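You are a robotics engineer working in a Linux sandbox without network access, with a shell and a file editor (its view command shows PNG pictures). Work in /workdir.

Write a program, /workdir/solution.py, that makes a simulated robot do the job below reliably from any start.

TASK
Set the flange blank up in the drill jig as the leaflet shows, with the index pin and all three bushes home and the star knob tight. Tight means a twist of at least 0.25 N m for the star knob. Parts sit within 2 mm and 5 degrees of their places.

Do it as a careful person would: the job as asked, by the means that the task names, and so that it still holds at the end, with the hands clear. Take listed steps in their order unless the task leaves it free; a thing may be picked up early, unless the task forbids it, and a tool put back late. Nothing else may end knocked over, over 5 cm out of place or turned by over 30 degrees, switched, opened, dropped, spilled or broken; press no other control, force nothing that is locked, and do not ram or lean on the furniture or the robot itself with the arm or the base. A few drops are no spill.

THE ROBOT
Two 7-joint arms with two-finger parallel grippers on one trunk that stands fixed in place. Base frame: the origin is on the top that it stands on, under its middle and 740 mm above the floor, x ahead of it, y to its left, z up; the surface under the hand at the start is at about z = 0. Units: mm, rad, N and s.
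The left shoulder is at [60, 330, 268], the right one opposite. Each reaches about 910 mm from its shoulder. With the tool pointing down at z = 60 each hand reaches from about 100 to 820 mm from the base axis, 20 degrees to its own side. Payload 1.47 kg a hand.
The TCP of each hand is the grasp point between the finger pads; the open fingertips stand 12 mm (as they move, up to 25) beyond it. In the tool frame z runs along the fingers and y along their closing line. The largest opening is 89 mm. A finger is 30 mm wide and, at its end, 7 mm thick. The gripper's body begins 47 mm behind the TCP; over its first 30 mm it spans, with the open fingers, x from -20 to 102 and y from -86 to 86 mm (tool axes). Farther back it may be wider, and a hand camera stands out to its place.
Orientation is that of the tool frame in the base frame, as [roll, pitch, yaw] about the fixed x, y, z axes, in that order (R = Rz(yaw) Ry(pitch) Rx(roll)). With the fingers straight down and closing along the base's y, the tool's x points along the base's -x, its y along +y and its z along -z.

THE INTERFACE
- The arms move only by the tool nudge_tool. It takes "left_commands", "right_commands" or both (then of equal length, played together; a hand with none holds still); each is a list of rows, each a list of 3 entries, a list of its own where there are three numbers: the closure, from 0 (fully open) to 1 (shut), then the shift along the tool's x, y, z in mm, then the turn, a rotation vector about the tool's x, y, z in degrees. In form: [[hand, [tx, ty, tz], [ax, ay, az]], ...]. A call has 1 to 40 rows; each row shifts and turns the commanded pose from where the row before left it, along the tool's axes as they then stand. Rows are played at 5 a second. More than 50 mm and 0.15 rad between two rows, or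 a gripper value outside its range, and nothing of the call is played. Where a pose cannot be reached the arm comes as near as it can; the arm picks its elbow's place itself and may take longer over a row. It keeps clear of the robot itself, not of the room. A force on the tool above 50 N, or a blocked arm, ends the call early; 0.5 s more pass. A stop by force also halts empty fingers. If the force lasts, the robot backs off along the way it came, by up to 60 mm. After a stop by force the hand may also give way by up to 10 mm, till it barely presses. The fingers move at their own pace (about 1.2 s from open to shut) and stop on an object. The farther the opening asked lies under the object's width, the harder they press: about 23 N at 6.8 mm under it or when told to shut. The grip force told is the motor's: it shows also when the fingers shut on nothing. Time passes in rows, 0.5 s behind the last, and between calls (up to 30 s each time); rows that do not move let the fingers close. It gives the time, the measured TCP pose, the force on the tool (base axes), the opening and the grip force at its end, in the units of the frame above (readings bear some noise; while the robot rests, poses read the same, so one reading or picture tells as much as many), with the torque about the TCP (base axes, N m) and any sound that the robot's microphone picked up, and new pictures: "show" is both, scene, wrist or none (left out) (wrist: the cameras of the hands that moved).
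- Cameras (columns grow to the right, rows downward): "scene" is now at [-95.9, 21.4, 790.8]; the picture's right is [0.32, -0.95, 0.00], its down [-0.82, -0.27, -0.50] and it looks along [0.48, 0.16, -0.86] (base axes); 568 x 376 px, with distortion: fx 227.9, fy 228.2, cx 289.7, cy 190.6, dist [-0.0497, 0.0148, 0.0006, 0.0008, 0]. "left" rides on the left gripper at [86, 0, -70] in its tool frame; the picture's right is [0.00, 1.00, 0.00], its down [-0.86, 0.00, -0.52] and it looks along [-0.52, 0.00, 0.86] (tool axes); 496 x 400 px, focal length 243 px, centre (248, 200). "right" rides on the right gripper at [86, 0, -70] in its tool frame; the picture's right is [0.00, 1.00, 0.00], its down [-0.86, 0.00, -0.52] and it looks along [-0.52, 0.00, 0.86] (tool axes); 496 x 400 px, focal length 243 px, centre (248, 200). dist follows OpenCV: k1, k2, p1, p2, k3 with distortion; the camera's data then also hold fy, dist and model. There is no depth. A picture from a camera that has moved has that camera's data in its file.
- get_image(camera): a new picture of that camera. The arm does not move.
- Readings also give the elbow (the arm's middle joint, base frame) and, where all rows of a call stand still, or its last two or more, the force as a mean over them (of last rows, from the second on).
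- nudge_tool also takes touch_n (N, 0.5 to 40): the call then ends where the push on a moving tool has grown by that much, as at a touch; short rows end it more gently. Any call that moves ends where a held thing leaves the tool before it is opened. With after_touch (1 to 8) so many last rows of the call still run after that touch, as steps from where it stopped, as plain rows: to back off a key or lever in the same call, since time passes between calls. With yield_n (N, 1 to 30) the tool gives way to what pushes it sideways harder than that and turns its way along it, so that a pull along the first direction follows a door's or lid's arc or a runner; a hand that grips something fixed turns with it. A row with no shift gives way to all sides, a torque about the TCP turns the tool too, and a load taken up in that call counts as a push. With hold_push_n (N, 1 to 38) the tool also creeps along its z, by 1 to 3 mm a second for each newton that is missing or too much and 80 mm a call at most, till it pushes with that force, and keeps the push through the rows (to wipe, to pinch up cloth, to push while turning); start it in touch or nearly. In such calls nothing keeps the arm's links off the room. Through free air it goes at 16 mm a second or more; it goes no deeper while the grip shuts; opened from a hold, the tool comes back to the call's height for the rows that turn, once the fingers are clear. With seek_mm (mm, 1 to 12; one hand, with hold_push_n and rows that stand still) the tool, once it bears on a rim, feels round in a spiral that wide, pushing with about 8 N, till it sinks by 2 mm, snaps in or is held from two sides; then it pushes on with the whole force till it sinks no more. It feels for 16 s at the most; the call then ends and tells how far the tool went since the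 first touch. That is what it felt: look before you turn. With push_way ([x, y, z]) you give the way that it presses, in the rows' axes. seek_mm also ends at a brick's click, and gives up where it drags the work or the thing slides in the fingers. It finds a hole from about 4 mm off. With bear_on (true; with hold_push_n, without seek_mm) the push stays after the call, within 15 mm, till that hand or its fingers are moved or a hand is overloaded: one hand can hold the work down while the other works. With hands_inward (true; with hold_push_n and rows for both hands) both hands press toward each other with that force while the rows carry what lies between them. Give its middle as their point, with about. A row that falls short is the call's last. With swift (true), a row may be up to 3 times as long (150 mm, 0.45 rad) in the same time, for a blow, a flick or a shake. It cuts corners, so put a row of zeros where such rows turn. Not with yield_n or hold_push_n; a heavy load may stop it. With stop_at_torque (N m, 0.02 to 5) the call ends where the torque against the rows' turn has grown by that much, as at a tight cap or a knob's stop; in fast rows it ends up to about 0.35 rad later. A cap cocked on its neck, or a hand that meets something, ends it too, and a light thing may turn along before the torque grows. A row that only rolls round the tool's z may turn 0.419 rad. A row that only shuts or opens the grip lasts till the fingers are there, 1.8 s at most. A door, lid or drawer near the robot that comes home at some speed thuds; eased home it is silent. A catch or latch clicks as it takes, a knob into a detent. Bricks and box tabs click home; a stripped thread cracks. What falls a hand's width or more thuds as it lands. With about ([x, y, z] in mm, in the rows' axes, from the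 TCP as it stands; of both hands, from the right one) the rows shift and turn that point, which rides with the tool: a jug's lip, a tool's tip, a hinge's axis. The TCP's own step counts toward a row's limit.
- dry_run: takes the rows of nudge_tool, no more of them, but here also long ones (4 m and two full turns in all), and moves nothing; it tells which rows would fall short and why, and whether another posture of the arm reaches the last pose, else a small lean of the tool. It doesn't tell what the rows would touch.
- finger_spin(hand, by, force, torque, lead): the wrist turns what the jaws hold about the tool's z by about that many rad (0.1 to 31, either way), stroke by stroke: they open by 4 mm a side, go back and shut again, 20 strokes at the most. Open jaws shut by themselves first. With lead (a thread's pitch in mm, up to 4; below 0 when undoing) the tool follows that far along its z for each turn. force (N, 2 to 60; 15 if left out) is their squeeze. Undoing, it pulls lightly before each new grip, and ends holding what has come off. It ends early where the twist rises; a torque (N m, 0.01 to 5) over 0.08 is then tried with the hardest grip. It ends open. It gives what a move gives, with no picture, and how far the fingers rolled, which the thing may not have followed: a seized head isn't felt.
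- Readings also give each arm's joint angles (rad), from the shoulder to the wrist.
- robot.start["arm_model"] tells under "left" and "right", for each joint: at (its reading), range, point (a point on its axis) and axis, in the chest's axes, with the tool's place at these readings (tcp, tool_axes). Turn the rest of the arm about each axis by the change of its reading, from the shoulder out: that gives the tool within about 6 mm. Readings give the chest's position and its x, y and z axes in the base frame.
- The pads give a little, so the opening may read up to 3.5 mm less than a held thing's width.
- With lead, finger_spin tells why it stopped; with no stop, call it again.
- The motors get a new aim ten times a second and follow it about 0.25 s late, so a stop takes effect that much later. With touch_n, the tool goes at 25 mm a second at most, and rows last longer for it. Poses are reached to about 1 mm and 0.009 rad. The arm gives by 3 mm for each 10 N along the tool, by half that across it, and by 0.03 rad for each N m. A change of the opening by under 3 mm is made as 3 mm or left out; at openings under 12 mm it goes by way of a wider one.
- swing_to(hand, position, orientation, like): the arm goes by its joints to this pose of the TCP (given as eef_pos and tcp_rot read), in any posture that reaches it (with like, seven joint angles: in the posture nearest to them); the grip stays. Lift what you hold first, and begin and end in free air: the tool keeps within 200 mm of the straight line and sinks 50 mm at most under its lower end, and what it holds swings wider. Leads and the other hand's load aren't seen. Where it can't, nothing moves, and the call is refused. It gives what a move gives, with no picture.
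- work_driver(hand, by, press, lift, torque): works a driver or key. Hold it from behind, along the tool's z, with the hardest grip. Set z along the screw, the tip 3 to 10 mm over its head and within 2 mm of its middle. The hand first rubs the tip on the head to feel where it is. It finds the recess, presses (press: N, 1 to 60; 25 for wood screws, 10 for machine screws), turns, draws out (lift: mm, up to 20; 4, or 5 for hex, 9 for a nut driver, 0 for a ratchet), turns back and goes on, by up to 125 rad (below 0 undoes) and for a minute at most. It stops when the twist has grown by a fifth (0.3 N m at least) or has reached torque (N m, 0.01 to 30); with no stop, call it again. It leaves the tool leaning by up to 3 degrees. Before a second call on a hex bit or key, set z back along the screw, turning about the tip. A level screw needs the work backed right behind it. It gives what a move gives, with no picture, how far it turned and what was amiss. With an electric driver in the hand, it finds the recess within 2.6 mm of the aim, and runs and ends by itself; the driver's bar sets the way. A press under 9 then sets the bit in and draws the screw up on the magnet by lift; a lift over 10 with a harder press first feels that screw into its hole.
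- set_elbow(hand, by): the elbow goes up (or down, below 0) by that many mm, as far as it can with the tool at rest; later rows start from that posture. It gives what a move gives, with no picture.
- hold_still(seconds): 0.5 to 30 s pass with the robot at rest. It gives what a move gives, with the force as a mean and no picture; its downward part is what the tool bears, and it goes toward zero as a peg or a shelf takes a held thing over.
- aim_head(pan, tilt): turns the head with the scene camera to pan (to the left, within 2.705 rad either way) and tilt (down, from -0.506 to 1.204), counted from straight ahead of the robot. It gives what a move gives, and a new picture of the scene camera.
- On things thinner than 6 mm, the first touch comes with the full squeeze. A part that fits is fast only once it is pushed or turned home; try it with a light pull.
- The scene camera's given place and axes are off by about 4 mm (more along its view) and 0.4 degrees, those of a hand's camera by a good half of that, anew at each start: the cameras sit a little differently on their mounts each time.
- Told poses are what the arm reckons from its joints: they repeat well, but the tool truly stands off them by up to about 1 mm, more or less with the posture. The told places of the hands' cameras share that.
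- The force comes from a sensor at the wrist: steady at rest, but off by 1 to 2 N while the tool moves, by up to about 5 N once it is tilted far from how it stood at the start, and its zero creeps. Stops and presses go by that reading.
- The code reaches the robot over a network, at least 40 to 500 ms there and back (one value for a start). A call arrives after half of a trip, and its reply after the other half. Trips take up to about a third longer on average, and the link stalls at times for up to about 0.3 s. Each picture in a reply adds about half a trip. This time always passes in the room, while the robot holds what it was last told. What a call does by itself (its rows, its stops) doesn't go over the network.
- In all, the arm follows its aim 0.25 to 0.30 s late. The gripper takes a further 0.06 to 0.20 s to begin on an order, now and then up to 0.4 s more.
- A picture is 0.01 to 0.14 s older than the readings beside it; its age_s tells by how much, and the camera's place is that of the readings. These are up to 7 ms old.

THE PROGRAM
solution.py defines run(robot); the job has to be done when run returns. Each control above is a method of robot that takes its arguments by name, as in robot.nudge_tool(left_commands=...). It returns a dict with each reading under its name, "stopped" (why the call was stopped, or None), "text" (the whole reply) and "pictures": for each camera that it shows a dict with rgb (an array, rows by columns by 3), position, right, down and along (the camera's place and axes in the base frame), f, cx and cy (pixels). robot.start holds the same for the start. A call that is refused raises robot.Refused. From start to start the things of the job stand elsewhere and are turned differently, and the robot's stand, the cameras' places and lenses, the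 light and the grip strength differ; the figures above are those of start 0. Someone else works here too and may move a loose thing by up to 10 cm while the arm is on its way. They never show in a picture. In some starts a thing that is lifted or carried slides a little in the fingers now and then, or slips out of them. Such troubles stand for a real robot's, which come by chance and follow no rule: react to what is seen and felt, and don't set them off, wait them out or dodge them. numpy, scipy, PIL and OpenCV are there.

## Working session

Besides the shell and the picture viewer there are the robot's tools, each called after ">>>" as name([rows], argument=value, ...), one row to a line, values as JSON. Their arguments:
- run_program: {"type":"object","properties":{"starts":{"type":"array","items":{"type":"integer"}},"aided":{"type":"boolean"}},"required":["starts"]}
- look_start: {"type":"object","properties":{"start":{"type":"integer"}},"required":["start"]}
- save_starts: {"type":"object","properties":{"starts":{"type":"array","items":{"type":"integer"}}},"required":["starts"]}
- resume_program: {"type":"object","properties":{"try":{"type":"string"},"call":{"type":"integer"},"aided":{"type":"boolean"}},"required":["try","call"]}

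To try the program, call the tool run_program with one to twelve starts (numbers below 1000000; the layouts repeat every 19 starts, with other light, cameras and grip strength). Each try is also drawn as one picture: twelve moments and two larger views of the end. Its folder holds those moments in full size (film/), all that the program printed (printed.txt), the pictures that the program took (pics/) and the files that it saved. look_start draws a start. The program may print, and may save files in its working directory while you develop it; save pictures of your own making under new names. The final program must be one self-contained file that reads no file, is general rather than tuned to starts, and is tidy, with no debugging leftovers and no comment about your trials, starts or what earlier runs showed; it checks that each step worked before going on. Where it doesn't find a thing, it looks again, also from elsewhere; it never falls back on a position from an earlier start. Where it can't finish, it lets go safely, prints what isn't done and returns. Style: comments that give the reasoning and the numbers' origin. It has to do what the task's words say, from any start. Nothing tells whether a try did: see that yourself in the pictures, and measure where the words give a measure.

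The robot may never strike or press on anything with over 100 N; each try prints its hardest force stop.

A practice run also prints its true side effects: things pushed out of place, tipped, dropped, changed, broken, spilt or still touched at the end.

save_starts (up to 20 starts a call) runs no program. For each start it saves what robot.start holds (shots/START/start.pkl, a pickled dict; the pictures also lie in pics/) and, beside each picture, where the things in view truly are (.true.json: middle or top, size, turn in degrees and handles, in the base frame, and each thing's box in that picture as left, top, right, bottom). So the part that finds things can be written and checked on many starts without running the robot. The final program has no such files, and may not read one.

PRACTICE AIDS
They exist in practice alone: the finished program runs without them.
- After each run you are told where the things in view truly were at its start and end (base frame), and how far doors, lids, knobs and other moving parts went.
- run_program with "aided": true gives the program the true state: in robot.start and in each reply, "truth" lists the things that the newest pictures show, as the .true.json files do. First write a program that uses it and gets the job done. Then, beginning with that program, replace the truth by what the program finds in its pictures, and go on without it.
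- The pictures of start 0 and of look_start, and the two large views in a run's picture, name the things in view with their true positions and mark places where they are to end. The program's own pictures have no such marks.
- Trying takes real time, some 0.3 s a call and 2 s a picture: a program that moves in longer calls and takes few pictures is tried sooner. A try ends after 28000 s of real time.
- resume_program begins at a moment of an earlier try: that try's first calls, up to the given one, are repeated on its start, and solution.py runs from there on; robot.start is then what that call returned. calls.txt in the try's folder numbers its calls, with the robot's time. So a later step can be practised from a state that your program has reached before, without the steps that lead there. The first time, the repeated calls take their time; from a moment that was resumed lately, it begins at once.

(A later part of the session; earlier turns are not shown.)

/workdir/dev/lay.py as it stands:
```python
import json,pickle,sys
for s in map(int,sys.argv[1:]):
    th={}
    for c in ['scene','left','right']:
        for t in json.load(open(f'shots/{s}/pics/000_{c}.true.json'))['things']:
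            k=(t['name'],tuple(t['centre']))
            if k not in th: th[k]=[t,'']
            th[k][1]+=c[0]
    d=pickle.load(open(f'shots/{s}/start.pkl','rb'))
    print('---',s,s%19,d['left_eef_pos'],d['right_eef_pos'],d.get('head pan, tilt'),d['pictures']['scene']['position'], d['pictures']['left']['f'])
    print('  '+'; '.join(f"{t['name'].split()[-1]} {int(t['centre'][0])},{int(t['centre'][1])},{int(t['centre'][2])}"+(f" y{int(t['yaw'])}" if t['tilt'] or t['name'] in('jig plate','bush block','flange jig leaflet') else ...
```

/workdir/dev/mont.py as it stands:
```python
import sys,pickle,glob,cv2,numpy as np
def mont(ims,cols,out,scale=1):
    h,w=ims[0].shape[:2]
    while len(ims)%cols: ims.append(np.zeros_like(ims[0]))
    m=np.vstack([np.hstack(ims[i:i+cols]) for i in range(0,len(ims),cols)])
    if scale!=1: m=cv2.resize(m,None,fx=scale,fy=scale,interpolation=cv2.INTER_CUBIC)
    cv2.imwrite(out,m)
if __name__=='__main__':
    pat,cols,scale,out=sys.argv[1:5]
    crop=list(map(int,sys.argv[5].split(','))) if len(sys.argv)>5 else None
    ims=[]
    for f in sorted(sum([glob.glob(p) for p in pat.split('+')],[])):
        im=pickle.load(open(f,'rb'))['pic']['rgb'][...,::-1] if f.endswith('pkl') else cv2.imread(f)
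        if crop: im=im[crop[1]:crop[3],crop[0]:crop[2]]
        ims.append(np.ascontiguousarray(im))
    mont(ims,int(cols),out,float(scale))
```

```bash
cd /workdir && cat src/1_head.py src/2_shapes.py
```

```text
"""Sets the flange blank up in the drill jig, in the leaflet's order: blank, jig plate, index pin, three bushes,
clamp washer, star knob.

Only the hand cameras are used. They survey the bench, calibrate themselves on the empty jig, and then follow each
part: on the bench, in the fingers and in its seat. Lengths are in mm, angles in degrees, forces in N.
"""
import functools
import math
from collections import namedtuple

import cv2
import numpy as np
from scipy.ndimage import map_coordinates
from scipy.optimize import least_squares
from scipy.spatial.transform import Rotation

UP = np.array([0.0, 0.0, 1.0])


class Setback(Exception):
    """A step did not work; it may be tried again."""


def turn(axis, angle):
    return Rotation.from_euler(axis, angle, degrees=True).as_matrix()


def wrap(angle, period=360.0):
    return (angle + period / 2) % period - period / 2


def heading(vector):
    return math.degrees(math.atan2(vector[1], vector[0]))


def apart(a, b):
    """Distance between two points as seen from above."""
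    return math.hypot(a[0] - b[0], a[1] - b[1])


def at_height(point, z):
    return np.array([point[0], point[1], z], float)


# ---------------------------------------------------------------------------------------------------------------------
# The things. All sizes were measured on the parts. A part's frame has its origin in the middle of its foot and z along
# its axis; x points to the plate's tail, to the jig's post and to a lobe of the knob.

# Colour classes: mean and spread of (log brightness, greenness, warmth), once a picture is scaled to the bench's green.
COLOURS = {'bench': ((-0.15, 0.165, -0.01), (0.35, 0.035, 0.05)), 'steel': ((0.30, 0.00, 0.00), (0.33, 0.045, 0.05)),
           'slate': ((-0.27, 0.02, -0.13), (0.20, 0.030, 0.04)), 'black': ((-1.10, 0.00, 0.00), (0.42, 0.070, 0.08)),
           'blue': ((-0.25, -0.08, -0.90), (0.50, 0.080, 0.20)), 'red': ((-0.35, -0.46, 1.05), (0.50, 0.130, 0.30)),
           'brass': ((0.00, 0.11, 0.90), (0.45, 0.060, 0.13)), 'wood': ((0.00, 0.05, 0.60), (0.35, 0.045, 0.12)),
           'lid': ((-0.30, 0.33, -0.05), (0.35, 0.050, 0.08))}
BENCH_RGB = np.array([0.83, 1.0, 0.84])     # the bench's colour under light that makes steel neutral

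# Weights of red, green and blue whose sum is larger inside an edge than outside it.
BRIGHT, DARK, BLUISH = (0.33, 0.33, 0.33), (-0.33, -0.33, -0.33), (-0.6, -0.3, 0.9)
REDDISH, BRASSY, NOT_GREEN, BLUE_HOLE = (0.9, -0.6, -0.3), (0.7, 0.2, -0.9), (0.6, -1.0, 0.4), (0.0, -0.4, -0.6)
FAR, NEAR, ALL = -1, 1, 0       # the side of an outline, seen from the camera, on which it shows as a clean edge

Solid = namedtuple('Solid', 'discs foot top colour')    # the convex hull of discs (x, y, radius) between two heights
Edge = namedtuple('Edge', 'points outward weights side')


class Shape(namedtuple('Shape', 'solids holes edges')):
    """Holes are (radius, height of the mouth, +1 if it faces up or -1, 'hole' if it looks dark or 'mirror')."""

    @property
    def body(self):
        return max(self.solids, key=lambda solid: max(math.hypot(x, y) + radius for x, y, radius in solid.discs))

    @property
    def height(self):
        return max(solid.top for solid in self.solids)


POST = 74.0                                             # from the stud to the index pin
BUSH_HOLES = [turn('z', angle) @ [39.0, 0, 0] for angle in (180, 60, -60)]


def rod(radius, foot, top, colour, x=0.0, y=0.0):
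    return Solid([(x, y, radius)], foot, top, colour)


def ring(radius, z, weights, side=ALL, x=0.0, y=0.0, arc=(0, 360), lobes=0.0):
    """A round edge, with a point about every 2 mm; with lobes, the six-lobed outline of the knob."""
    count = int(np.clip(radius * math.radians(arc[1] - arc[0]) / 2, 24, 72))
    angle = np.radians(np.linspace(*arc, count, endpoint=False))
    reach = radius + lobes * np.cos(6 * angle)
    facing = angle + np.arctan(6 * lobes * np.sin(6 * angle) / reach)
    return Edge(np.c_[x + reach * np.cos(angle), y + reach * np.sin(angle), np.full(count, z)],
                np.c_[np.cos(facing), np.sin(facing), np.zeros(count)], weights, side)


def straight(start, end, z, weights, side):
    """A straight edge with the outside on its right."""
    points = np.linspace([*start, z], [*end, z], 20)
    outward = np.cross(points[-1] - points[0], UP)
    return Edge(points, np.tile(outward / np.linalg.norm(outward), (20, 1)), weights, side)


def plate_edges():
    flank = math.degrees(math.acos((54 - 13) / POST))   # where the straight flanks leave the disc and the tail
    cos, sin = math.cos(math.radians(flank)), math.sin(math.radians(flank))
    edges = []
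    for z, side in ((11.6, FAR), (0.4, NEAR)):
        edges += [ring(53.8, z, BLUISH, side, arc=(flank, 360 - flank)),
                  ring(12.8, z, BLUISH, side, x=POST, arc=(-flank, flank)),
                  straight((POST + 12.8 * cos, 12.8 * sin), (53.8 * cos, 53.8 * sin), z, BLUISH, side),
                  straight((53.8 * cos, -53.8 * sin), (POST + 12.8 * cos, -12.8 * sin), z, BLUISH, side)]
    edges += [ring(7.2, 11.6, BLUE_HOLE, x=x, y=y) for x, y, _ in BUSH_HOLES]
    return edges + [ring(5.2, 11.6, BLUE_HOLE, x=POST), ring(18.3, 25.6, BLUE_HOLE)]


BASE_CORNERS = [(-80, -68), (108.5, -68), (108.5, 68), (-80, 68)]
SHAPES = {
    'jig': Shape([Solid([(x - math.copysign(8, x), y - math.copysign(8, y), 8) for x, y in BASE_CORNERS], 0, 16, 'slate'),
                  rod(32, 16, 26, 'steel'), rod(12, 16, 35.5, 'steel', x=POST), rod(12, 26, 46, 'steel'),
                  rod(5, 46, 82, 'steel')], [],
                 [ring(31.8, 25.5, BRIGHT), ring(11.8, 35.2, BRIGHT, x=POST), ring(5.3, 35.2, DARK, x=POST)]
                 + [straight(np.average([a, b], 0, [9, 1]), np.average([a, b], 0, [1, 9]), 15, NOT_GREEN, FAR)
                    for a, b in zip(BASE_CORNERS, BASE_CORNERS[1:] + BASE_CORNERS[:1])]),
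    'flange blank': Shape([rod(50, 0, 10, 'steel'), rod(18, 10, 30, 'steel')], [(12, 30, 1, 'mirror')],
                          [ring(49.6, 10, BRIGHT), ring(12.3, 29.7, DARK)]),
    'jig plate': Shape([Solid([(0, 0, 54), (40, 0, 31.5), (POST, 0, 13)], 0, 12, 'blue'), rod(24, 12, 26, 'blue')],
                       [(18, 26, 1, 'mirror')], plate_edges()),
    'index pin': Shape([rod(5, 0, 26, 'steel'), rod(9, 26, 44, 'red')], [],
                       [ring(8.6, 43.7, REDDISH, FAR), ring(8.6, 26.3, REDDISH, NEAR)]),
    'drill bush': Shape([rod(7, 0, 11, 'steel'), rod(10, 11, 23, 'steel')], [(3.5, 23, 1, 'hole'), (3.2, 0, -1, 'hole')],
                        [ring(9.5, 23, BRIGHT), ring(3.9, 22.4, DARK)]),
    'clamp washer': Shape([rod(23, 0, 9, 'brass')], [(5.5, 9, 1, 'mirror')],
                          [ring(22.8, 8.7, BRASSY, FAR), ring(22.8, 0.3, BRASSY, NEAR), ring(5.6, 8.7, DARK)]),
    'star knob': Shape([rod(11, 0, 14, 'black'), Solid([(*turn('z', 60 * i)[:2, 0] * 14.5, 7.2) for i in range(6)],
                                                       14, 28, 'black')], [],
                       [ring(20.3, 27.6, DARK, FAR, lobes=1.7), ring(20.3, 14.4, DARK, NEAR, lobes=1.7)]),
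}


class Thing:
    """A shape at a place: `at` is its origin and `axes` its frame, both in the base frame."""

    def __init__(self, name, at, axes=None):
        self.name, self.shape = name, SHAPES[name]
        self.at = np.array(at, float)
        self.axes = np.eye(3) if axes is None else axes
        self.match = 0.0        # how well the pictures agreed with it, 1 at best

    @property
    def yaw(self):
        return heading(self.axes[:, 0])

    @property
    def tilt(self):
        return math.degrees(math.acos(np.clip(self.axes[2, 2], -1, 1)))

    @property
    def middle(self):
        return self.place([0, 0, self.shape.height / 2])

    def place(self, points):
        return np.asarray(points, float) @ self.axes.T + self.at

    def moved(self, shift, spin=(0, 0, 0)):
        """A copy, shifted and turned about its origin by a rotation vector."""
        return Thing(self.name, self.at + shift, Rotation.from_rotvec(spin, degrees=True).as_matrix() @ self.axes)

    def rims(self, solid):
        """Points round a solid's foot and round its top."""
        flat = np.concatenate([CIRCLE * radius + [x, y, 0] for x, y, radius in solid.discs])
        return self.place(flat + solid.foot * UP), self.place(flat + solid.top * UP)

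    def outline(self):
        return np.concatenate([rim for solid in self.shape.solids for rim in self.rims(solid)])

    def hides(self, points, eye):
        """Which points does this upright thing hide from the eye?"""
        start = (points - self.at) @ self.axes
        ray = (eye - self.at) @ self.axes - start
        hidden = np.zeros(len(points), bool)
        for solid in self.shape.solids:
            enter = np.maximum(solid.foot - start[:, 2], 1.0) / ray[:, 2]
            leave = (solid.top - start[:, 2]) / ray[:, 2]
            for x, y, radius in solid.discs:
                offset = start[:, :2] - [x, y]
                nearest = np.clip(-(offset * ray[:, :2]).sum(1) / ((ray[:, :2] ** 2).sum(1) + 1e-9), enter, leave)
                gap = np.linalg.norm(offset + nearest[:, None] * ray[:, :2], axis=1)
                hidden |= (solid.top > start[:, 2] + 1.5) & (gap < radius + 1.5)
        return hidden


CIRCLE = np.array([turn('z', angle)[:, 0] for angle in range(0, 360, 15)])


def fingertip(opening):
    """How far the fingertips stand beyond the TCP: they swing on 55 mm links, from 12 mm when open to 25 mm."""
    return math.sqrt(55 ** 2 - (opening / 2 - 9) ** 2) - 30.04


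def finger_boxes(opening):
    """Tip, pad and linkage of both fingers, each as two opposite corners in the tool frame."""
    y, z = opening / 2, fingertip(opening)
    boxes = np.array([[[-15, y, z - 20], [15, y + 7, z]], [[-15, y, z - 45], [15, y + 13, z - 20]],
                      [[-20, y, -50], [20, y + 42, z - 40]]])
    return np.concatenate([boxes, boxes * [1, -1, 1]])


def box_points(box, spacing):
    """A lattice of points that fills a box."""
    ranges = [np.linspace(low, high, math.ceil(abs(high - low) / spacing) + 1) for low, high in zip(*box)]
    return np.stack(np.meshgrid(*ranges), -1).reshape(-1, 3)
```

```bash
cd /workdir && cat src/3_vision.py
```

```text
# ---------------------------------------------------------------------------------------------------------------------
# Seeing

class Grid(namedtuple('Grid', 'x y cell columns rows')):
    """A level raster: columns run along the base's x from `x`, rows along its y from `y`."""

    @classmethod
    def around(cls, point, reach, cell):
        half = math.ceil(reach / cell)
        return cls(point[0] - half * cell, point[1] - half * cell, cell, 2 * half + 1, 2 * half + 1)

    def index(self, points):
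        return (np.asarray(points)[..., :2] - [self.x, self.y]) / self.cell

    def point(self, column, row):
        return np.array([self.x + column * self.cell, self.y + row * self.cell, 0.0])

    def read(self, image, points):
        index = np.clip(np.rint(self.index(points)).astype(int), 0, [self.columns - 1, self.rows - 1])
        return image[index[..., 1], index[..., 0]]


def fill_hull(image, points, value):
    cv2.fillConvexPoly(image, cv2.convexHull(np.rint(points * 16).astype(np.int32)), value, shift=4)


class View:
    """A hand camera's picture. `mount` holds that camera's offset from its told place: 3 shifts, then 3 turns."""

    def __init__(self, picture, mount, tool_at, tool_axes, opening):
        self.mount, self.tool_at, self.tool_axes = mount, tool_at, tool_axes
        self.told_at = np.array(picture['position'], float)
        self.told_axes = Rotation.from_matrix(np.array([picture[k] for k in ('right', 'down', 'along')]).T).as_matrix()
        # The told centre counts from the picture's corner, array indices from the middle of the corner pixel.
        self.lens = np.array([[picture['f'], 0, picture['cx'] - 0.5], [0, picture['f'], picture['cy'] - 0.5], [0, 0, 1]])
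        rgb = cv2.GaussianBlur(picture['rgb'].astype(np.float32), (0, 0), 0.6) + 1

        gripper = np.zeros(rgb.shape[:2], np.uint8)
        gripper[-25:] = 1       # the gripper's body shows along the lower edge
        for box in finger_boxes(opening):
            fill_hull(gripper, self.project(box_points(box, 100) @ tool_axes.T + tool_at), 1)
        margin = 5 if mount.any() else 13       # an uncalibrated camera misplaces the fingers by up to 6 pixels
        self.clear = cv2.dilate(gripper, np.ones((margin, margin), np.uint8)) == 0

        # Exposure and colour cast are taken from the bench: from the green pixels in front of the robot.
        pixels = np.rint(self.project(box_points([[100, -420, 0], [650, 600, 0]], 8))).astype(int)
        sample = rgb[tuple(pixels[self.shows(pixels)].T[::-1])]
        green = sample[(sample[:, 1] > 1.08 * sample[:, ::2].max(1)) & (sample[:, 1] > 35)]
        bench = np.median(green, axis=0) if len(green) > 20 else BENCH_RGB * 115
        self.rgb = rgb * (BENCH_RGB / bench).astype(np.float32)
        r, g, b = cv2.split(self.rgb)
        light = (r + g + b) / 3
        traits = np.log(light), (g - (r + b) / 2) / (light + 0.1), (r - b) / (light + 0.1)
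        self.labels = np.argmin([sum(((t - m) / s) ** 2 for t, m, s in zip(traits, *colour))
                                 for colour in COLOURS.values()], axis=0).astype(np.uint8)

    def camera(self, mount=None):
        mount = self.mount if mount is None else mount
        return (self.told_at + self.told_axes @ mount[:3],
                self.told_axes @ Rotation.from_rotvec(mount[3:], degrees=True).as_matrix())

    def project(self, points, mount=None):
        eye, axes = self.camera(mount)
        rays = (points - eye) @ axes @ self.lens.T
        return rays[..., :2] / np.maximum(rays[..., 2:], 1e-6)

    def shows(self, pixels):
        index = np.clip(np.rint(pixels), -1, 9999).astype(int)
        inside = (index >= 4).all(-1) & (index < np.array(self.clear.shape[::-1]) - 4).all(-1)
        return inside & self.clear[index[..., 1] * inside, index[..., 0] * inside]

    def mask(self, colour):
        return (self.labels == list(COLOURS).index(colour)) & self.clear

    def flatten(self, image, grid, z):
        """The image as it would look from straight above if all in it lay at height z."""
        eye, axes = self.camera()
        warp = self.lens @ axes.T @ np.c_[[grid.cell, 0, 0], [0, grid.cell, 0], [grid.x, grid.y, z] - eye]
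        flat = cv2.warpPerspective(image.astype(np.float32), warp, (grid.columns, grid.rows),
                                   flags=cv2.INTER_LINEAR | cv2.WARP_INVERSE_MAP)
        return flat * (warp[2, 0] * np.arange(grid.columns) + warp[2, 1] * np.arange(grid.rows)[:, None] + warp[2, 2] > 0)


def trace_edges(view, thing, reach, others):
    """Looks for the thing's edges within `reach` pixels of where they should show.

    Returns the model points that were found, their pixels, the edges' normals there, and the number looked for.
    """
    edges = thing.shape.edges
    local = np.concatenate([edge.points for edge in edges])
    outward = np.concatenate([edge.outward for edge in edges]) @ thing.axes.T
    weights = np.concatenate([[edge.weights] * len(edge.points) for edge in edges])
    side = np.concatenate([[edge.side] * len(edge.points) for edge in edges])
    points, eye = thing.place(local), view.camera()[0]
    pixels = view.project(points)
    along = view.project(points + 0.1 * np.cross(thing.axes[:, 2], outward)) - pixels
    normals = along[:, ::-1] * [-1, 1] / (np.linalg.norm(along, axis=1)[:, None] + 1e-9)
    wanted = view.shows(pixels) & (side * (outward * (eye - points)).sum(1) >= 0)
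    for blocker in [thing, *others]:
        wanted &= ~blocker.hides(points, eye)
    local, pixels, normals, weights = local[wanted], pixels[wanted], normals[wanted], weights[wanted]

    steps = np.arange(-reach - 0.5, reach + 0.51, 0.25)
    probes = pixels[:, None] + normals[:, None] * steps[:, None]
    profile = sum(weights[:, c, None] * map_coordinates(view.rgb[..., c], [probes[..., 1], probes[..., 0]],
                                                        prefilter=False, mode='nearest') for c in range(3))
    drop = (profile[:, :-4] - profile[:, 4:]) * view.shows(probes[:, 2:-2])     # over one pixel
    best, each = drop.argmax(1), np.arange(len(drop))
    peak = np.clip(best, 1, drop.shape[1] - 2)
    before, top, after = drop[each, peak - 1], drop[each, peak], drop[each, peak + 1]
    found = (best == peak) & (top > 0.025) & (before > 0) & (after > 0)         # the grain is about 0.01
    offset = steps[2 + peak] + 0.125 * (before - after) / np.minimum(before - 2 * top + after, -1e-9)
    return local[found], (pixels + normals * offset[:, None])[found], normals[found], len(drop)


def fit_edges(thing, views, shifts, spins=(), others=(), reaches=(4, 2.5, 1.5), calibrate=False):
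    """Moves a copy of the thing along `shifts` and about `spins` till its edges lie on those in the pictures.

    With `calibrate`, the mount of the camera that took them is fitted as well. The copy's match is the share of the
    visible edge points that end within 0.8 pixels of an edge.
    """
    shifts, spins = np.reshape(shifts, (-1, 3)), np.reshape(spins, (-1, 3))
    count = len(shifts) + len(spins)

    def trial(values):
        return thing.moved(values[:len(shifts)] @ shifts, values[len(shifts):count] @ spins)

    def misses(values):
        moved, mount = trial(values), values[count:] if calibrate else None
        gaps = [((view.project(moved.place(local), mount) - pixels) * normals).sum(1)
                for view, (local, pixels, normals, _) in zip(views, traces)]
        return np.concatenate(gaps)

    def cost(values):
        # Weak priors: what the pictures leave open stays put, and mounts are off by about 2 mm and 0.3 degrees.
        prior = values[count:] / [2, 2, 2, 0.3, 0.3, 0.3] * 0.25 if calibrate else []
        return np.concatenate([misses(values), 0.05 * values[:count], np.tile(prior, 16)])

    for reach in reaches:
        traces = [trace_edges(view, thing, reach, others) for view in views]
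        start = np.r_[np.zeros(count), views[0].mount if calibrate else []]
        values = least_squares(cost, start, loss='cauchy', f_scale=max(0.4, reach / 5), max_nfev=10).x
        hits = (np.abs(misses(values)) < 0.8).sum()
        thing = trial(values)
        if calibrate:
            views[0].mount[:] = values[count:]
    thing.match = hits / max(sum(trace[3] for trace in traces), 15)
    return thing


def draw(thing, eye, grid, z):
    """What the thing should show to the eye, flattened as in View.flatten: a mask for each colour, and its outline.

    Polished steel mirrors the bench where it stands upright, so those faces get no colour.
    """
    def flat(points):
        return grid.index(eye + (points - eye) * ((z - eye[2]) / (points[:, 2:] - eye[2])))

    names = [None, 'mirror', 'hole', *COLOURS]
    canvas = np.zeros((grid.rows, grid.columns), np.uint8)
    eye_height = (eye - thing.at) @ thing.axes[:, 2]
    for solid in sorted(thing.shape.solids, key=lambda s: -abs((s.foot + s.top) / 2 - eye_height)):
        foot, top = (flat(rim) for rim in thing.rims(solid))
        mirrors = solid.colour == 'steel' and abs(thing.axes[2, 2]) > 0.7
        fill_hull(canvas, np.concatenate([foot, top]), names.index('mirror' if mirrors else solid.colour))
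        if not solid.foot < eye_height < solid.top:
            fill_hull(canvas, top if eye_height > solid.top else foot, names.index(solid.colour))
    for radius, mouth, facing, look in thing.shape.holes:
        if (eye_height - mouth) * facing > 0:
            fill_hull(canvas, flat(thing.place(CIRCLE * radius + mouth * UP)), names.index(look))
    masks = {names[label]: (canvas == label).astype(np.float32) for label in np.unique(canvas) if label > 1}
    return masks, (canvas > 0).astype(np.uint8)


def match_colours(guesses, views, reach):
    """Slides guesses at one place up to `reach` mm over the pictures, and returns the one that fits best, there.

    A pixel of the expected colour counts +1 and any other -1, so the guess that explains the most wins. The thing's
    own colour in a band round it counts against it: a patch of something larger is not the thing.
    """
    first = guesses[0]
    size = np.linalg.norm(first.outline() - first.middle, axis=1).max()
    cell = max(0.7, size / 30)
    margin = math.ceil(reach / cell)
    stencil = Grid.around(first.middle, 1.4 * size + 7, cell)
    area = Grid(stencil.x - margin * cell, stencil.y - margin * cell, cell, *[stencil.rows + 2 * margin] * 2)
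    main, eyes = first.shape.body.colour, [view.camera()[0] for view in views]

    @functools.cache
    def evidence(view, colour, z):
        shown = view.clear & ~view.mask(main) if colour == 'hole' else view.mask(colour)
        return view.flatten(shown, area, z), view.flatten(view.clear, area, z)

    results = []
    for guess in guesses:
        z = round(guess.middle[2])
        score, possible = np.zeros((2 * margin + 1,) * 2, np.float32), 50 / cell ** 2
        for view, eye in zip(views, eyes):
            masks, body = draw(guess, eye, stencil, z)
            blur = 1.0 + np.linalg.norm(eye - guess.at) / view.lens[0, 0]       # 1 mm and a pixel
            band = cv2.dilate(body, disc((blur + 4) / cell)) - cv2.dilate(body, disc(blur / cell))
            score -= cv2.matchTemplate(evidence(view, main, z)[0], band.astype(np.float32), cv2.TM_CCORR)
            for colour, mask in masks.items():
                shown, seen = evidence(view, colour, z)
                score += cv2.matchTemplate(2 * shown - seen, mask, cv2.TM_CCORR)
                possible += (seen[margin:-margin, margin:-margin] * mask).sum()
        _, best, _, (column, row) = cv2.minMaxLoc(score)
        results.append((best, best / possible, guess, np.array([column - margin, row - margin, 0]) * cell))
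    _, match, guess, shift = max(results, key=lambda result: result[0])
    thing = guess.moved(shift)
    thing.match = match
    return thing


@functools.cache
def kernel(width):
    return cv2.getStructuringElement(cv2.MORPH_ELLIPSE, (width, width))


def disc(radius):
    return kernel(2 * round(radius) + 1)
```

```bash
cd /workdir && cat src/4_bench.py; cat dev/arm0.py; cat dev/off.py
```

```text
# ---------------------------------------------------------------------------------------------------------------------
# What stands where

AREA = Grid(-40.0, -720.0, 3.0, 300, 510)       # all of the bench that the arms can reach
LEAFLET = (193.0, 420.0, 265.0)                 # depth, width and height of the folded card
CLUTTER_HEIGHT = 75.0                           # nothing else on the bench is higher than the tin of paste, 70 mm


def rest(name, point, floor, yaw=0.0, tilt=0):
    """The part with its middle over the point, resting on a floor: upright (tilt 0), lying (90) or upside down (180).

    A lying part's head points along yaw.
    """
    roll = 30 if tilt == 90 else 0      # a lying knob stands on two lobes
    thing = Thing(name, [0, 0, 0], turn('z', yaw) @ turn('y', tilt) @ turn('z', roll))
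    return thing.moved(at_height(point - thing.middle, floor - thing.outline()[:, 2].min()))


def stances(name, point, floor):
    """The ways in which a part can come to rest. The flat ones always land as they were held."""
    yaws = {'jig': range(0, 360, 6), 'jig plate': range(0, 360, 10), 'star knob': range(0, 60, 10)}.get(name, [0])
    ways = [(yaw, 0) for yaw in yaws]
    if name in ('index pin', 'drill bush', 'star knob'):
        ways += [(yaw, 180) for yaw in yaws] + [(yaw, 90) for yaw in range(0, 360, 20)]
    return [rest(name, point, floor, yaw, tilt) for yaw, tilt in ways]


def recognise(name, point, views, reach, floors=(0.0,)):
    """The part near a point, in the stance and on the floor that suit the pictures best."""
    return match_colours([guess for floor in floors for guess in stances(name, point, floor)], views, reach)


def leaflet_heights(bare, paper):
    """Finds the leaflet by its foot, a straight edge of paper with bench before and beside it. Returns its heights."""
    depth, width, height = LEAFLET
    cell = 2 * AREA.cell
    pad = round(260 / cell)
    images = [cv2.copyMakeBorder(image[::2, ::2].astype(np.float32), *[pad] * 4, cv2.BORDER_CONSTANT)
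              for image in (bare, paper)]
    lattice = np.stack(np.meshgrid(*[np.arange(-pad, pad + 1) * cell] * 2), -1)

    def strip(points, yaw, behind, aside):
        u, v = np.moveaxis(points @ turn('z', yaw)[:2, :2], -1, 0)
        return (behind[0] < u) & (u < behind[1]) & (aside[0] <= abs(v)) & (abs(v) < aside[1]), u

    results = []
    for yaw in range(-46, 47, 2):       # it stands so that it can be read from the robot's side
        card, before, beside = (strip(lattice, yaw, *limits)[0].astype(np.float32) for limits in (
            ((0, 40), (0, width / 2)), ((-20, 0), (0, width / 2)), ((0, 60), (width / 2, width / 2 + 20))))
        weights = before / before.sum() + beside / beside.sum() - 2 * card / card.sum(), card / card.sum()
        _, score, _, (column, row) = cv2.minMaxLoc(
            sum(cv2.matchTemplate(image, weight, cv2.TM_CCORR) for image, weight in zip(images, weights)))
        results.append((score, yaw, AREA.point(2 * column, 2 * row)))
    _, yaw, foot = max(results, key=lambda result: result[0])
    cells = np.stack(np.meshgrid(np.arange(AREA.columns), np.arange(AREA.rows)), -1) * AREA.cell + [AREA.x, AREA.y]
    inside, behind = strip(cells - foot[:2], yaw, (-4, depth + 60), (0, width / 2 + 6))
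    return inside * np.minimum(20 + behind * height / (depth / 2), height + 10).astype(np.float32)


def footprint(thing, margin=0.0):
    """The heights of a thing over AREA, widened by a margin."""
    height = np.zeros((AREA.rows, AREA.columns), np.float32)
    for points in sorted((np.concatenate(thing.rims(solid)) for solid in thing.shape.solids),
                         key=lambda points: points[:, 2].max()):
        fill_hull(height, AREA.index(points), float(points[:, 2].max()))
    return cv2.dilate(height, disc(margin / AREA.cell))


class Bench:
    """What a set of pictures from above tells about the bench."""

    def __init__(self, views, feet):
        self.views = views
        # Wherever a picture shows bare bench, the whole ray to it runs through free air.
        green = [cv2.erode(view.mask('bench').astype(np.uint8), disc(1)) for view in views]
        self.clutter = np.full((AREA.rows, AREA.columns), CLUTTER_HEIGHT, np.float32)
        for z in (60, 45, 30, 15, 0):
            self.clutter[np.max([view.flatten(mask, AREA, z) for view, mask in zip(views, green)], axis=0) > 0.5] = z
        self.bare = self.clutter == 0
        self.leaflet = leaflet_heights(self.bare, self.share('steel', 0))
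        # The bush block and the brush are wooden and low; closing the mask takes in the brush's steel ferrule.
        wood = cv2.morphologyEx((self.share('wood', 16) > 0.5).astype(np.uint8), cv2.MORPH_OPEN, disc(1))
        self.wood = cv2.morphologyEx(wood, cv2.MORPH_CLOSE, disc(16)) > 0
        near_wood = cv2.dilate(self.wood.astype(np.uint8), disc(3)) > 0
        self.clutter[near_wood] = np.minimum(self.clutter[near_wood], 22)
        self.clutter[self.leaflet > 0] = 0
        # No part is looked for on the leaflet, which has pictures of them all, or on the arms' round white feet.
        self.barred = cv2.dilate((self.leaflet > 0).astype(np.uint8), disc(2))
        for foot in feet:
            fill_hull(self.barred, AREA.index(at_height(foot, 0) + CIRCLE * 70), 1)

    def share(self, colour, z):
        """For each cell, the share of the pictures that show this colour there at height z."""
        seen = sum(view.flatten(view.clear, AREA, z) for view in self.views)
        return sum(view.flatten(view.mask(colour), AREA, z) for view in self.views) / np.maximum(seen, 1)

    def search(self, name, known=()):
        """Places that may hold this part, the likeliest first. The `known` things are not taken for it."""
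        body = SHAPES[name].body
        radius = max(math.hypot(x, y) + r for x, y, r in body.discs) if name != 'jig plate' else body.discs[0][2]
        # A lying part is lower than a standing one, so both heights are tried.
        share = np.maximum(*[self.share(body.colour, z) for z in (body.top - 2, min(body.top, radius))])
        spots = np.subtract(*[cv2.GaussianBlur(share, (0, 0), k * radius / AREA.cell) for k in (0.6, 1.4)])
        taken = sum(footprint(thing) for thing in known) + np.zeros_like(spots) > 0
        spots[taken | (self.barred > 0)] = 0
        found = []
        for _ in range(25):
            _, strength, _, (column, row) = cv2.minMaxLoc(spots)
            if strength < 0.06 or len(found) == (6 if name == 'drill bush' else 2):
                break
            cv2.circle(spots, (column, row), round(1.6 * radius / AREA.cell), 0, -1)
            point = AREA.point(column, row)
            # A part has bench all round it, but for its neighbours; the floor and the room have not.
            if AREA.read(self.bare | taken | self.wood, point + CIRCLE * (1.2 * radius + 15)).mean() < 0.65:
                continue
            near = sorted((view for view in self.views if view.shows(view.project(point + body.top * UP))),
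                          key=lambda view: np.linalg.norm(view.camera()[0] - point))[:3]
            thing = recognise(name, point, near, 0.4 * radius + 8)
            thing.match -= 0.5 * AREA.read(self.wood, thing.middle)
            if not AREA.read(self.barred, thing.middle) and all(apart(thing.middle, t.middle) > radius for t in found):
                found.append(thing)
        return sorted(found, key=lambda thing: -thing.match)


import math, pickle
from collections import namedtuple
import numpy as np, cv2
from scipy.spatial.transform import Rotation
Pose = namedtuple('Pose', 'at yaw pitch', defaults=(0.0,))
def turn(axis, deg): return Rotation.from_euler(axis, deg, degrees=True).as_matrix()
def tool_axes(yaw, pitch=0.0): return turn('z', yaw) @ turn('y', -pitch) @ np.diag([-1.0, 1.0, -1.0])
def wrap(a): return (a + 180.0) % 360.0 - 180.0
def heading(v): return math.degrees(math.atan2(v[1], v[0]))
class Arm:
    def __init__(self, robot, side):
        self.robot, self.side, self.reply = robot, side, robot.start
        self.base = np.array(robot.start['arm_model'][side]['point'][0][:2])
        self.sense = 1 if side == 'left' else -1
        self.closure = 0.0; self.n=0
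        self.resync()
    def read(self, name): return self.reply[f'{self.side}_{name}']
    @property
    def at(self): return np.array(self.read('eef_pos'), float)
    @property
    def axes(self): return Rotation.from_euler('xyz', self.read('tcp_rot')).as_matrix()
    def resync(self):
        R = self.axes
        rough = heading(self.at[:2] - self.base) + self.sense * (math.degrees(self.read('joint angles')[6]) + 180)
        yaw = rough + wrap(heading(R[:, 1]) - 90 - rough)
        self.aim = Pose(self.at, yaw, math.degrees(math.atan2(-R[2, 0], -R[2, 2])))
        self.aim_axes = R
    def easy(self, xy, yaw, margin=15):
        out = heading(np.asarray(xy)[:2] - self.base)
        return out + self.sense * float(np.clip(wrap(self.sense * (yaw - out) - 90) + 90, margin, 360 - margin))
    def rows(self, path, step):
        rows, last, R = [], self.aim, self.aim_axes
        for goal in path:
            way = np.asarray(goal.at, float) - last.at
            dyaw, dpitch = goal.yaw - last.yaw, goal.pitch - last.pitch
            roll = np.linalg.norm(way) < 0.01 and abs(goal.pitch) + abs(last.pitch) < 0.01
            n = max(1, math.ceil(np.linalg.norm(way) / step), math.ceil(math.hypot(dyaw, dpitch) / (22.5 if roll else 7.8)))
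            for i in range(1, n + 1):
                Q = tool_axes(last.yaw + dyaw * i / n, last.pitch + dpitch * i / n)
                rows.append([self.closure, (R.T @ way / n).tolist(), Rotation.from_matrix(R.T @ Q).as_rotvec(degrees=True).tolist()])
                R = Q
            last = goal._replace(at=np.asarray(goal.at, float))
        return rows, last
    def go(self, *path, step=48, rest=0, look=None, **options):
        rows, last = self.rows(path, step)
        rows += [[self.closure, [0, 0, 0], [0, 0, 0]]] * rest
        while rows:
            o = dict(options)
            if look and len(rows) <= 40: o['show'] = 'wrist'
            self.reply = self.robot.nudge_tool(**{self.side + '_commands': rows[:40]}, **o)
            rows = [] if self.reply['stopped'] else rows[40:]
        self.aim, self.aim_axes = last, tool_axes(last.yaw, last.pitch)
        err = self.at - last.at; e = Rotation.from_matrix(self.axes @ self.aim_axes.T).as_rotvec()
        print(self.side, np.round(last.at, 1), round(last.yaw), round(last.pitch), 'err', err.round(1), e.round(4), self.reply['stopped'], self.read('joint angles'), self.reply['clock'])
        if self.reply['stopped'] or np.linalg.norm(err) > 3 or np.linalg.norm(e) > 0.03: self.resync()
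        if look:
            self.n+=1
            pickle.dump({'pic':self.reply['pictures'][self.side],'hand':self.side,'st':{k:v for k,v in self.reply.items() if k not in('pictures','truth')},'truth':self.reply.get('truth')},open(f"shot_{int(self.reply['clock']*10):05d}_{look}.pkl",'wb'))
        return err
import sys,glob,pickle,time
sys.path.insert(0,'/workdir/dev')
for f in sorted(glob.glob('/workdir/src/[0-9]*.py')): exec(compile(open(f).read(),f,'exec'))
from mont import mont
def load(f,mount=None):
    d=pickle.load(open(f,'rb')); h=d.get('hand') or ('left' if any(k in f for k in('jig','plate','blank')) else 'right'); st=d['st']
    m=mount[h] if mount is not None else np.zeros(6)
    v=View(d['pic'],m,np.array(st[h+'_eef_pos']),Rotation.from_euler('xyz',st[h+'_tcp_rot']).as_matrix(),st[h+'_grip_width'])
    v.truth=d.get('truth'); v.hand=h; v.file=f; v.raw=d['pic']['rgb']; v.st=st
    return v
PAL=np.array([(60,140,60),(255,255,255),(130,110,100),(0,0,0),(255,60,0),(0,0,255),(0,220,255),(60,120,170)],np.uint8)
def labimg(v):
    im=PAL[v.labels].copy(); im[~v.clear]=(im[~v.clear]*.5+[120,0,120]).astype(np.uint8); return im
def overlay(v,things,centre,half=45,k=4):
    u=np.rint(v.project(np.array(centre,float))).astype(int); x0,y0=u-half
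    im=cv2.warpAffine(v.raw[...,::-1],np.array([[k,0,(0.5-x0)*k-.5],[0,k,(0.5-y0)*k-.5]]),(2*half*k,2*half*k),flags=cv2.INTER_CUBIC)
    im=(255*(im/255.)**.75).astype(np.uint8)
    for t,mode in things:
        if mode=='edges':
            loc,px,n,_=trace_edges(v,t,1.5,())
            for p in v.project(t.place(loc)): cv2.circle(im,(int((p[0]+.5-x0)*k),int((p[1]+.5-y0)*k)),1,(255,0,255),-1)
        else:
            for p in v.project(t.outline()): cv2.circle(im,(int((p[0]+.5-x0)*k),int((p[1]+.5-y0)*k)),1,(0,255,255),-1)
    return im
```

```bash
cd /workdir && cat dev/t_close.py dev/t_survey.py dev/mont.py; ls runs/008_start12 | head -120; ls runs/007_start13; ls runs/011_start0; tail -40 solution.py
```

```text
exec(open('/workdir/dev/off.py').read())
ims=[]; N={n.split()[-1]:n for n in SHAPES}
for f in sorted(glob.glob('runs/011_*/shot*.pkl')+glob.glob('runs/010_*/shot*.pkl')):
    k=f.split('_')[-1][:-4]; k='bush' if k=='odd' else k
    if k not in N: continue
    v=load(f); eye,ax=v.camera(); aim=eye-ax[:,2]*eye[2]/ax[2,2] if '010_' in f else v.tool_at
    c=[t for t in v.truth if t['name']==N[k]]
    if not c: continue
    t=min(c,key=lambda t:apart(t['centre'],aim))
    if apart(t['centre'],aim)>40: continue
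    t0=time.time(); g=recognise(N[k],np.array(t['centre'])+[5,-4,0],[v],25); dt=time.time()-t0
    alt={tl:match_colours([x for x in stances(N[k],g.middle,0) if abs(x.tilt-tl)<1],[v],8).match for tl in(0,90,180) if k in('bush','pin','knob')}
    e=g; 
    if g.tilt<1: e=fit_edges(g,[v],np.eye(3)[:2],[UP] if k in('plate','knob') else [])
    cen=e.middle+(16.5*e.axes[:,0] if k=='plate' else 0)
    print(f[9:-4].replace('start','').replace('/shot',''),'true tilt',t['tilt'],'got %.0f m%.2f'%(g.tilt,g.match),' '.join('%.2f'%a for a in alt.values()),'edge %.2f'%e.match,'err',(cen-t['centre']).round(1),'moved %.1f'%apart(e.at,g.at),'yaw %.0f/%d'%(heading(e.axes[:,2]) if 1<g.tilt<179 else e.yaw,t['yaw']) if k in('plate','knob') or g.tilt>1 else '','%.1fs'%dt)
    ims.append(overlay(v,[(e,'edges' if g.tilt<1 else 'o')],e.middle,*( (96,1) if k in('plate','blank') else (48,2) if k in('knob','washer','pin') else (24,4))))
mont(ims,10,'pics/a.png')
exec(open('/workdir/dev/off.py').read())
ims=[]
for r in sys.argv[1:]:
    vs=[load(f) for f in sorted(glob.glob(f'runs/{r}/shot*survey.pkl'))]
    T={(t['name'],tuple(t['centre'])):t for v in vs for t in v.truth}
    t0=time.time(); b=Bench(vs,[(60,330),(60,-330)]); t1=time.time(); known=[]
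    out=[]
    for name in SHAPES:
        t1=time.time(); c=b.search(name,known); n=3 if name=='drill bush' else 1
        if name in('jig','flange blank','jig plate'): known+=c[:1]
        o=[]
        for t in c[:n+2]:
            e=min([(apart(t.middle+(16.5*t.axes[:,0] if name=='jig plate' else 0),k[1]),u['tilt']) for k,u in T.items() if k[0]==name] or [(0,0)])
            o.append('%.2f'%t.match+((f' e{e[0]:.0f}'+(f' t{t.tilt:.0f}/{e[1]}' if e[1] or t.tilt>1 else '')) if e[0]<15 and name!='jig' else f' ({t.at[0]:.0f},{t.at[1]:.0f},y{t.yaw:.0f})'))
        out.append(name.split()[-1]+' '+'|'.join(o))
    print('==',r,'%.1fs'%(time.time()-t0),'; '.join(out))
    im=cv2.applyColorMap((255*(np.maximum(b.clutter,b.leaflet)/280)**.5).astype(np.uint8),cv2.COLORMAP_TURBO); im[b.wood]=im[b.wood]//2+[100,100,100]
    for k,t in T.items():
        if 'leaflet' in k[0]:
            P=np.array(k[1])+np.array([[210,96.5,0],[-210,96.5,0],[-210,-96.5,0],[210,-96.5,0]])@turn('z',t['yaw']).T
            cv2.polylines(im,[np.rint(AREA.index(P)).astype(np.int32)],True,(255,255,255))
    ims.append(im.transpose(1,0,2)[::-1,::-1].copy())
mont(ims,3,'pics/a.png',1.1)
import sys,pickle,glob,cv2,numpy as np
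def mont(ims,cols,out,scale=1):
    h,w=ims[0].shape[:2]
    while len(ims)%cols: ims.append(np.zeros_like(ims[0]))
    m=np.vstack([np.hstack(ims[i:i+cols]) for i in range(0,len(ims),cols)])
    if scale!=1: m=cv2.resize(m,None,fx=scale,fy=scale,interpolation=cv2.INTER_CUBIC)
    cv2.imwrite(out,m)
if __name__=='__main__':
    pat,cols,scale,out=sys.argv[1:5]
    crop=list(map(int,sys.argv[5].split(','))) if len(sys.argv)>5 else None
    ims=[]
    for f in sorted(sum([glob.glob(p) for p in pat.split('+')],[])):
        im=pickle.load(open(f,'rb'))['pic']['rgb'][...,::-1] if f.endswith('pkl') else cv2.imread(f)
        if crop: im=im[crop[1]:crop[3],crop[0]:crop[2]]
        ims.append(np.ascontiguousarray(im))
    mont(ims,int(cols),out,float(scale))
calls.txt
film
film.png
pics
printed.txt
shot_001_blank_over.pkl
shot_002_blank_around.pkl
shot_003_blank_held.pkl
shot_004_blank_hover.pkl
shot_005_blank_down.pkl
shot_006_blank_after.pkl
shot_007_plate_over.pkl
shot_008_plate_around.pkl
shot_009_plate_held.pkl
shot_010_plate_hover.pkl
shot_011_plate_down.pkl
shot_012_plate_after.pkl
shot_013_pin_over.pkl
shot_014_pin_around.pkl
shot_015_pin_held.pkl
shot_016_pin_hover.pkl
shot_017_pin_down.pkl
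shot_018_pin_after.pkl
shot_019_bush_over.pkl
shot_020_bush_around.pkl
shot_021_bush_held.pkl
shot_022_bush_hover.pkl
shot_023_bush_down.pkl
shot_024_bush_after.pkl
shot_025_bush_over.pkl
shot_026_bush_around.pkl
shot_027_bush_held.pkl
shot_028_bush_hover.pkl
shot_029_bush_down.pkl
shot_030_bush_after.pkl
shot_031_bush_over.pkl
shot_032_bush_around.pkl
shot_033_bush_held.pkl
shot_034_bush_hover.pkl
shot_035_bush_down.pkl
shot_036_bush_after.pkl
shot_037_washer_over.pkl
shot_038_washer_around.pkl
shot_039_washer_held.pkl
shot_040_washer_hover.pkl
shot_041_washer_down.pkl
shot_042_washer_after.pkl
shot_043_knob_over.pkl
shot_044_knob_around.pkl
shot_045_knob_held.pkl
shot_046_knob_hover.pkl
shot_047_knob_down.pkl
solution.py
calls.txt
film
film.png
pics
printed.txt
shot_001_jig.pkl
shot_002_jig.pkl
shot_003_jig.pkl
shot_004_jig.pkl
shot_005_jig.pkl
shot_006_jig.pkl
shot_007_jig.pkl
shot_008_jig.pkl
shot_009_jig.pkl
shot_010_plate.pkl
shot_011_plate.pkl
shot_012_plate.pkl
shot_013_plate.pkl
shot_014_plate.pkl
shot_015_plate.pkl
shot_016_plate.pkl
shot_017_find.pkl
shot_018_blank.pkl
shot_019_blank.pkl
shot_020_blank.pkl
shot_021_blank.pkl
shot_022_blank.pkl
shot_023_jigR.pkl
shot_024_jigR.pkl
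shot_025_jigR.pkl
shot_026_jigR.pkl
shot_027_jigR.pkl
shot_028_jigR.pkl
shot_029_bush.pkl
shot_030_bush.pkl
shot_031_bush.pkl
shot_032_bush.pkl
shot_033_bush.pkl
shot_034_bush.pkl
shot_035_knob.pkl
shot_036_knob.pkl
shot_037_knob.pkl
shot_038_knob.pkl
shot_039_knob.pkl
shot_040_knob.pkl
shot_041_block.pkl
shot_042_block.pkl
shot_043_block.pkl
shot_044_block.pkl
shot_045_block.pkl
shot_046_block.pkl
solution.py
calls.txt
film
film.png
pics
printed.txt
shot_00000l_survey.pkl
shot_00000r_survey.pkl
shot_00016_survey.pkl
shot_00035_survey.pkl
shot_00064_survey.pkl
shot_00091_survey.pkl
shot_00116_survey.pkl
shot_00136_survey.pkl
shot_00165_survey.pkl
shot_00188_survey.pkl
shot_00216_survey.pkl
shot_00235_survey.pkl
shot_00256_knob.pkl
shot_00273_bush.pkl
shot_00291_blank.pkl
shot_00316_pin.pkl
shot_00331_bush.pkl
shot_00355_bush.pkl
shot_00420_plate.pkl
shot_00441_washer.pkl
solution.py
            if look and len(rows) <= 40: o['show'] = 'wrist'
            self.reply = self.robot.nudge_tool(**{self.side + '_commands': rows[:40]}, **o)
            rows = [] if self.reply['stopped'] else rows[40:]
        self.aim, self.aim_axes = last, tool_axes(last.yaw, last.pitch)
        err = self.at - last.at; e = Rotation.from_matrix(self.axes @ self.aim_axes.T).as_rotvec()
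        print(self.side, np.round(last.at, 1), round(last.yaw), round(last.pitch), 'err', err.round(1), e.round(4), self.reply['stopped'], self.read('joint angles'), self.reply['clock'])
        if self.reply['stopped'] or np.linalg.norm(err) > 3 or np.linalg.norm(e) > 0.03: self.resync()
        if look:
            self.n+=1
            pickle.dump({'pic':self.reply['pictures'][self.side],'hand':self.side,'st':{k:v for k,v in self.reply.items() if k not in('pictures','truth')},'truth':self.reply.get('truth')},open(f"shot_{int(self.reply['clock']*10):05d}_{look}.pkl",'wb'))
        return err
def run(robot):
    A={s:Arm(robot,s) for s in('left','right')}; T={}
    def note(tr):
        for t in tr or []:
            for k in [k for k in T if k[0]==t['name'] and (t['name']!='drill bush' or np.hypot(k[1]-t['centre'][0],k[2]-t['centre'][1])<10)]: del T[k]
            T[(t['name'],)+tuple(t['centre'][:2])]=t
    for h in A:
        pickle.dump({'pic':robot.start['pictures'][h],'hand':h,'st':{k:v for k,v in robot.start.items() if k not in('pictures','truth')},'truth':robot.start.get('truth')},open(f"shot_00000{h[0]}_survey.pkl",'wb'))
    note(robot.start['truth'])
    def park(a): a.go(Pose([a.aim.at[0],a.aim.at[1],max(a.aim.at[2],200)],a.aim.yaw),Pose([280,a.sense*620,320],a.easy([280,a.sense*620],0)))
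    def survey(a,spots):
        for x,y,pitch in spots:
            yaw=a.easy([x+60,y],0); at=np.array([x,y,400])-tool_axes(yaw,pitch)@[86,0,-70]
            a.go(Pose(at,yaw,pitch),rest=1,look='survey'); note(a.reply['truth'])
    survey(A['left'],[(450,320,-10),(270,330,-25),(270,560,-25),(440,560,-10)])
    survey(A['right'],[(270,-400,-25),(450,-400,-10),(450,-160,-10),(450,80,-10),(270,80,-25),(270,-160,-25)])
    P=[t for t in T.values() if t['name'] in('drill bush','flange blank','jig plate','index pin','clamp washer','star knob')]
    def hand(t):
        c=np.array(t['centre'][:2]); r=np.linalg.norm(c-A['right'].base)
        return 'right' if 220<r<650 or np.linalg.norm(c-A['left'].base)<220 else 'left'
    for h in('right','left'):
        a=A[h]; L=[t for t in P if hand(t)==h]
        if h=='left' and L: park(A['right'])
        while L:
            t=min(L,key=lambda t:np.linalg.norm(t['centre'][:2]-a.at[:2])); L.remove(t); c=t['centre'][:2]
            yaw=a.easy(c,0); z=130
            path=[Pose([*c,z],yaw)]
            if c[0]>520 or a.at[0]>520: path=[Pose([min(a.at[0],500),a.at[1],z],a.aim.yaw),Pose([min(c[0],500),c[1],z],yaw)]+path
            a.go(*path,rest=2,look=t['name'].split()[-1])
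```

View /workdir/start0/pics/000_scene.png

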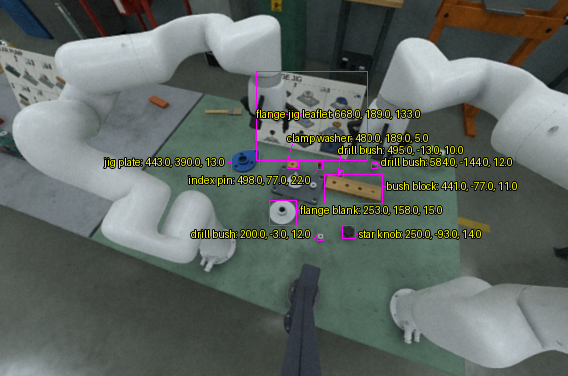

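```bash
cd /workdir && python3 dev/mont.py 'runs/008_start12/shot_*held.pkl+runs/008_start12/shot_*hover.pkl' 4 0.8 pics/a.png; python3 dev/lay.py | head -60; head -c 3000 runs/008_start12/printed.txt
```

```text
move right [ 330 -400  300] err [ 0.  -0.3 -0.1] [ 0.0006 -0.005  -0.0016] None [0.1, 0.1, -0.1] 88.8 t 1.9
move left [298. 191. 150.] err [-1.  -0.4 -0.1] [0.0006 0.     0.0016] None [0.0, 0.3, 0.2] 58.0 t 3.6
move left [298.  191.   81.2] err [-0.6 -0.4 -0.3] [ 0.0016  0.002  -0.0006] None [-0.2, 0.0, -0.1] 58.0 t 4.7
move left [298.  191.   36.2] err [-0.2 -0.3  0.2] [ 0.0016 -0.     -0.0006] None [0.2, -0.1, -0.1] 58.0 t 7.5
grip left 1 35.6 27.7 [0.2, 0.1, 0.0] 9.8 None
move left [298. 191. 150.] err [-0.6  0.1  0. ] [0.0016 0.002  0.0016] None [0.1, 0.0, -2.4] 35.6 t 11.2
move left [390.  50. 150.] err [-0.5  0.7  0. ] [ 0.0006 -0.     -0.0006] None [0.1, 0.3, -2.2] 35.6 t 13.7
move left [390.   50.  122.2] err [-0.5 -0.3  0.5] [ 0.0006 -0.     -0.0006] None [0.0, 0.1, -2.3] 35.6 t 15.4
move left [390.   50.   57.2] err [-0.6 -0.2  5.1] [ 0.0006 -0.     -0.0006] stopped in row 22 (left hand): the force on the tool changed by as much as was asked; the commanded pose now lies on the row's line, as far along as the tool got [0.0, -0.1, -1.9] 35.6 t 20.9
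  short by 2.081360134997844
, -0.2]
right_mean force: [0.04, -0.09, -0.12]
right_ft_torque: [0.03, 0.0, -0.01]
right_grip_width: 88.8
right_grasp_force: 0.0
right_joint angles: [0.977, -1.115, -0.716, 2.375, -0.642, 1.721, -2.642]
right_elbow: [-48.9, -553.0, 433.0]
left joints allow a turn about the tool's z of: [0.524, -6.283]
the left tool went since the first touch: [0.3, 0.5, -1.3]
chest position: [-0.1, -0.1, 268.1]
chest axes: [[1.0, 0.0, 0.0002], [0.0, 1.0, 0.0], [-0.0002, 0.0, 1.0]]
head pan, tilt: [-0.134, 1.037]
  short by 0.6813601349978455 [0.1 0.2]
grip left 0.4831460674157303 46.1 0.0 [0.1, 0.0, 0.0] 40.2 None
move left [390.  50. 150.] err [-0.8  1.4 -6.5] [-0.0016 -0.002   0.0036] None [0.0, 0.3, 0.2] 46.1 t 41.3
   TRUTH [('flange blank', [390.0, 50.0, 41.0], 10.0, 0)]
move left [456.  222.5 150. ] err [ 1.  -0.8 -0.5] [-0.0003  0.005  -0.0031] None [0.0, 0.1, 0.2] 46.1 t 44.1
move left [456.  222.5 150. ] err [ 1.1 -0.8  0.1] [ 0.001   0.0083 -0.0039] None [0.1, 0.2, -0.1] 70.0 t 46.6
move left [456.  222.5  81.4] err [ 0.6 -0.7  0.3] [ 0.0002  0.009  -0.0048] None [0.0, 0.0, -0.1] 70.0 t 47.8
move left [456.  222.5  36.4] err [ 0.1 -0.6 -0.1] [ 0.0002  0.009  -0.0048] None [-0.1, 0.1, 0.1] 70.0 t 50.6
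grip left 1 47.6 27.1 [-0.1, 0.4, 0.2] 53.1 None
move left [456.  222.5 150. ] err [ 0.2 -0.5 -0.3] [ 0.0041  0.0057 -0.0049] None [-0.1, 0.1, -3.2] 47.6 t 54.6
move left [390.  50. 170.] err [ 0.2 -1.5 -0.4] [ 0.0086  0.004  -0.0041] None [0.1, 0.1, -3.1] 47.6 t 58.0
move left [390.  50. 150.] err [ 0.4 -0.9  0. ] [ 0.0073  0.0031 -0.0005] None [0.0, -0.1, -3.3] 47.6 t 62.3
move left [390.   50.  122.4] err [-0.4 -1.   0. ] [0.0072 0.0031 0.0035] None [0.3, 0.4, -3.1] 47.6 t 63.3
move left [390.   50.   67.4] err [ 0.3 -0.2  6. ] [ 0.0008  0.0019 -0.0055] stopped in row 19 (left hand): the force on the tool changed by as much as was asked; the commanded pose now lies on the r
```

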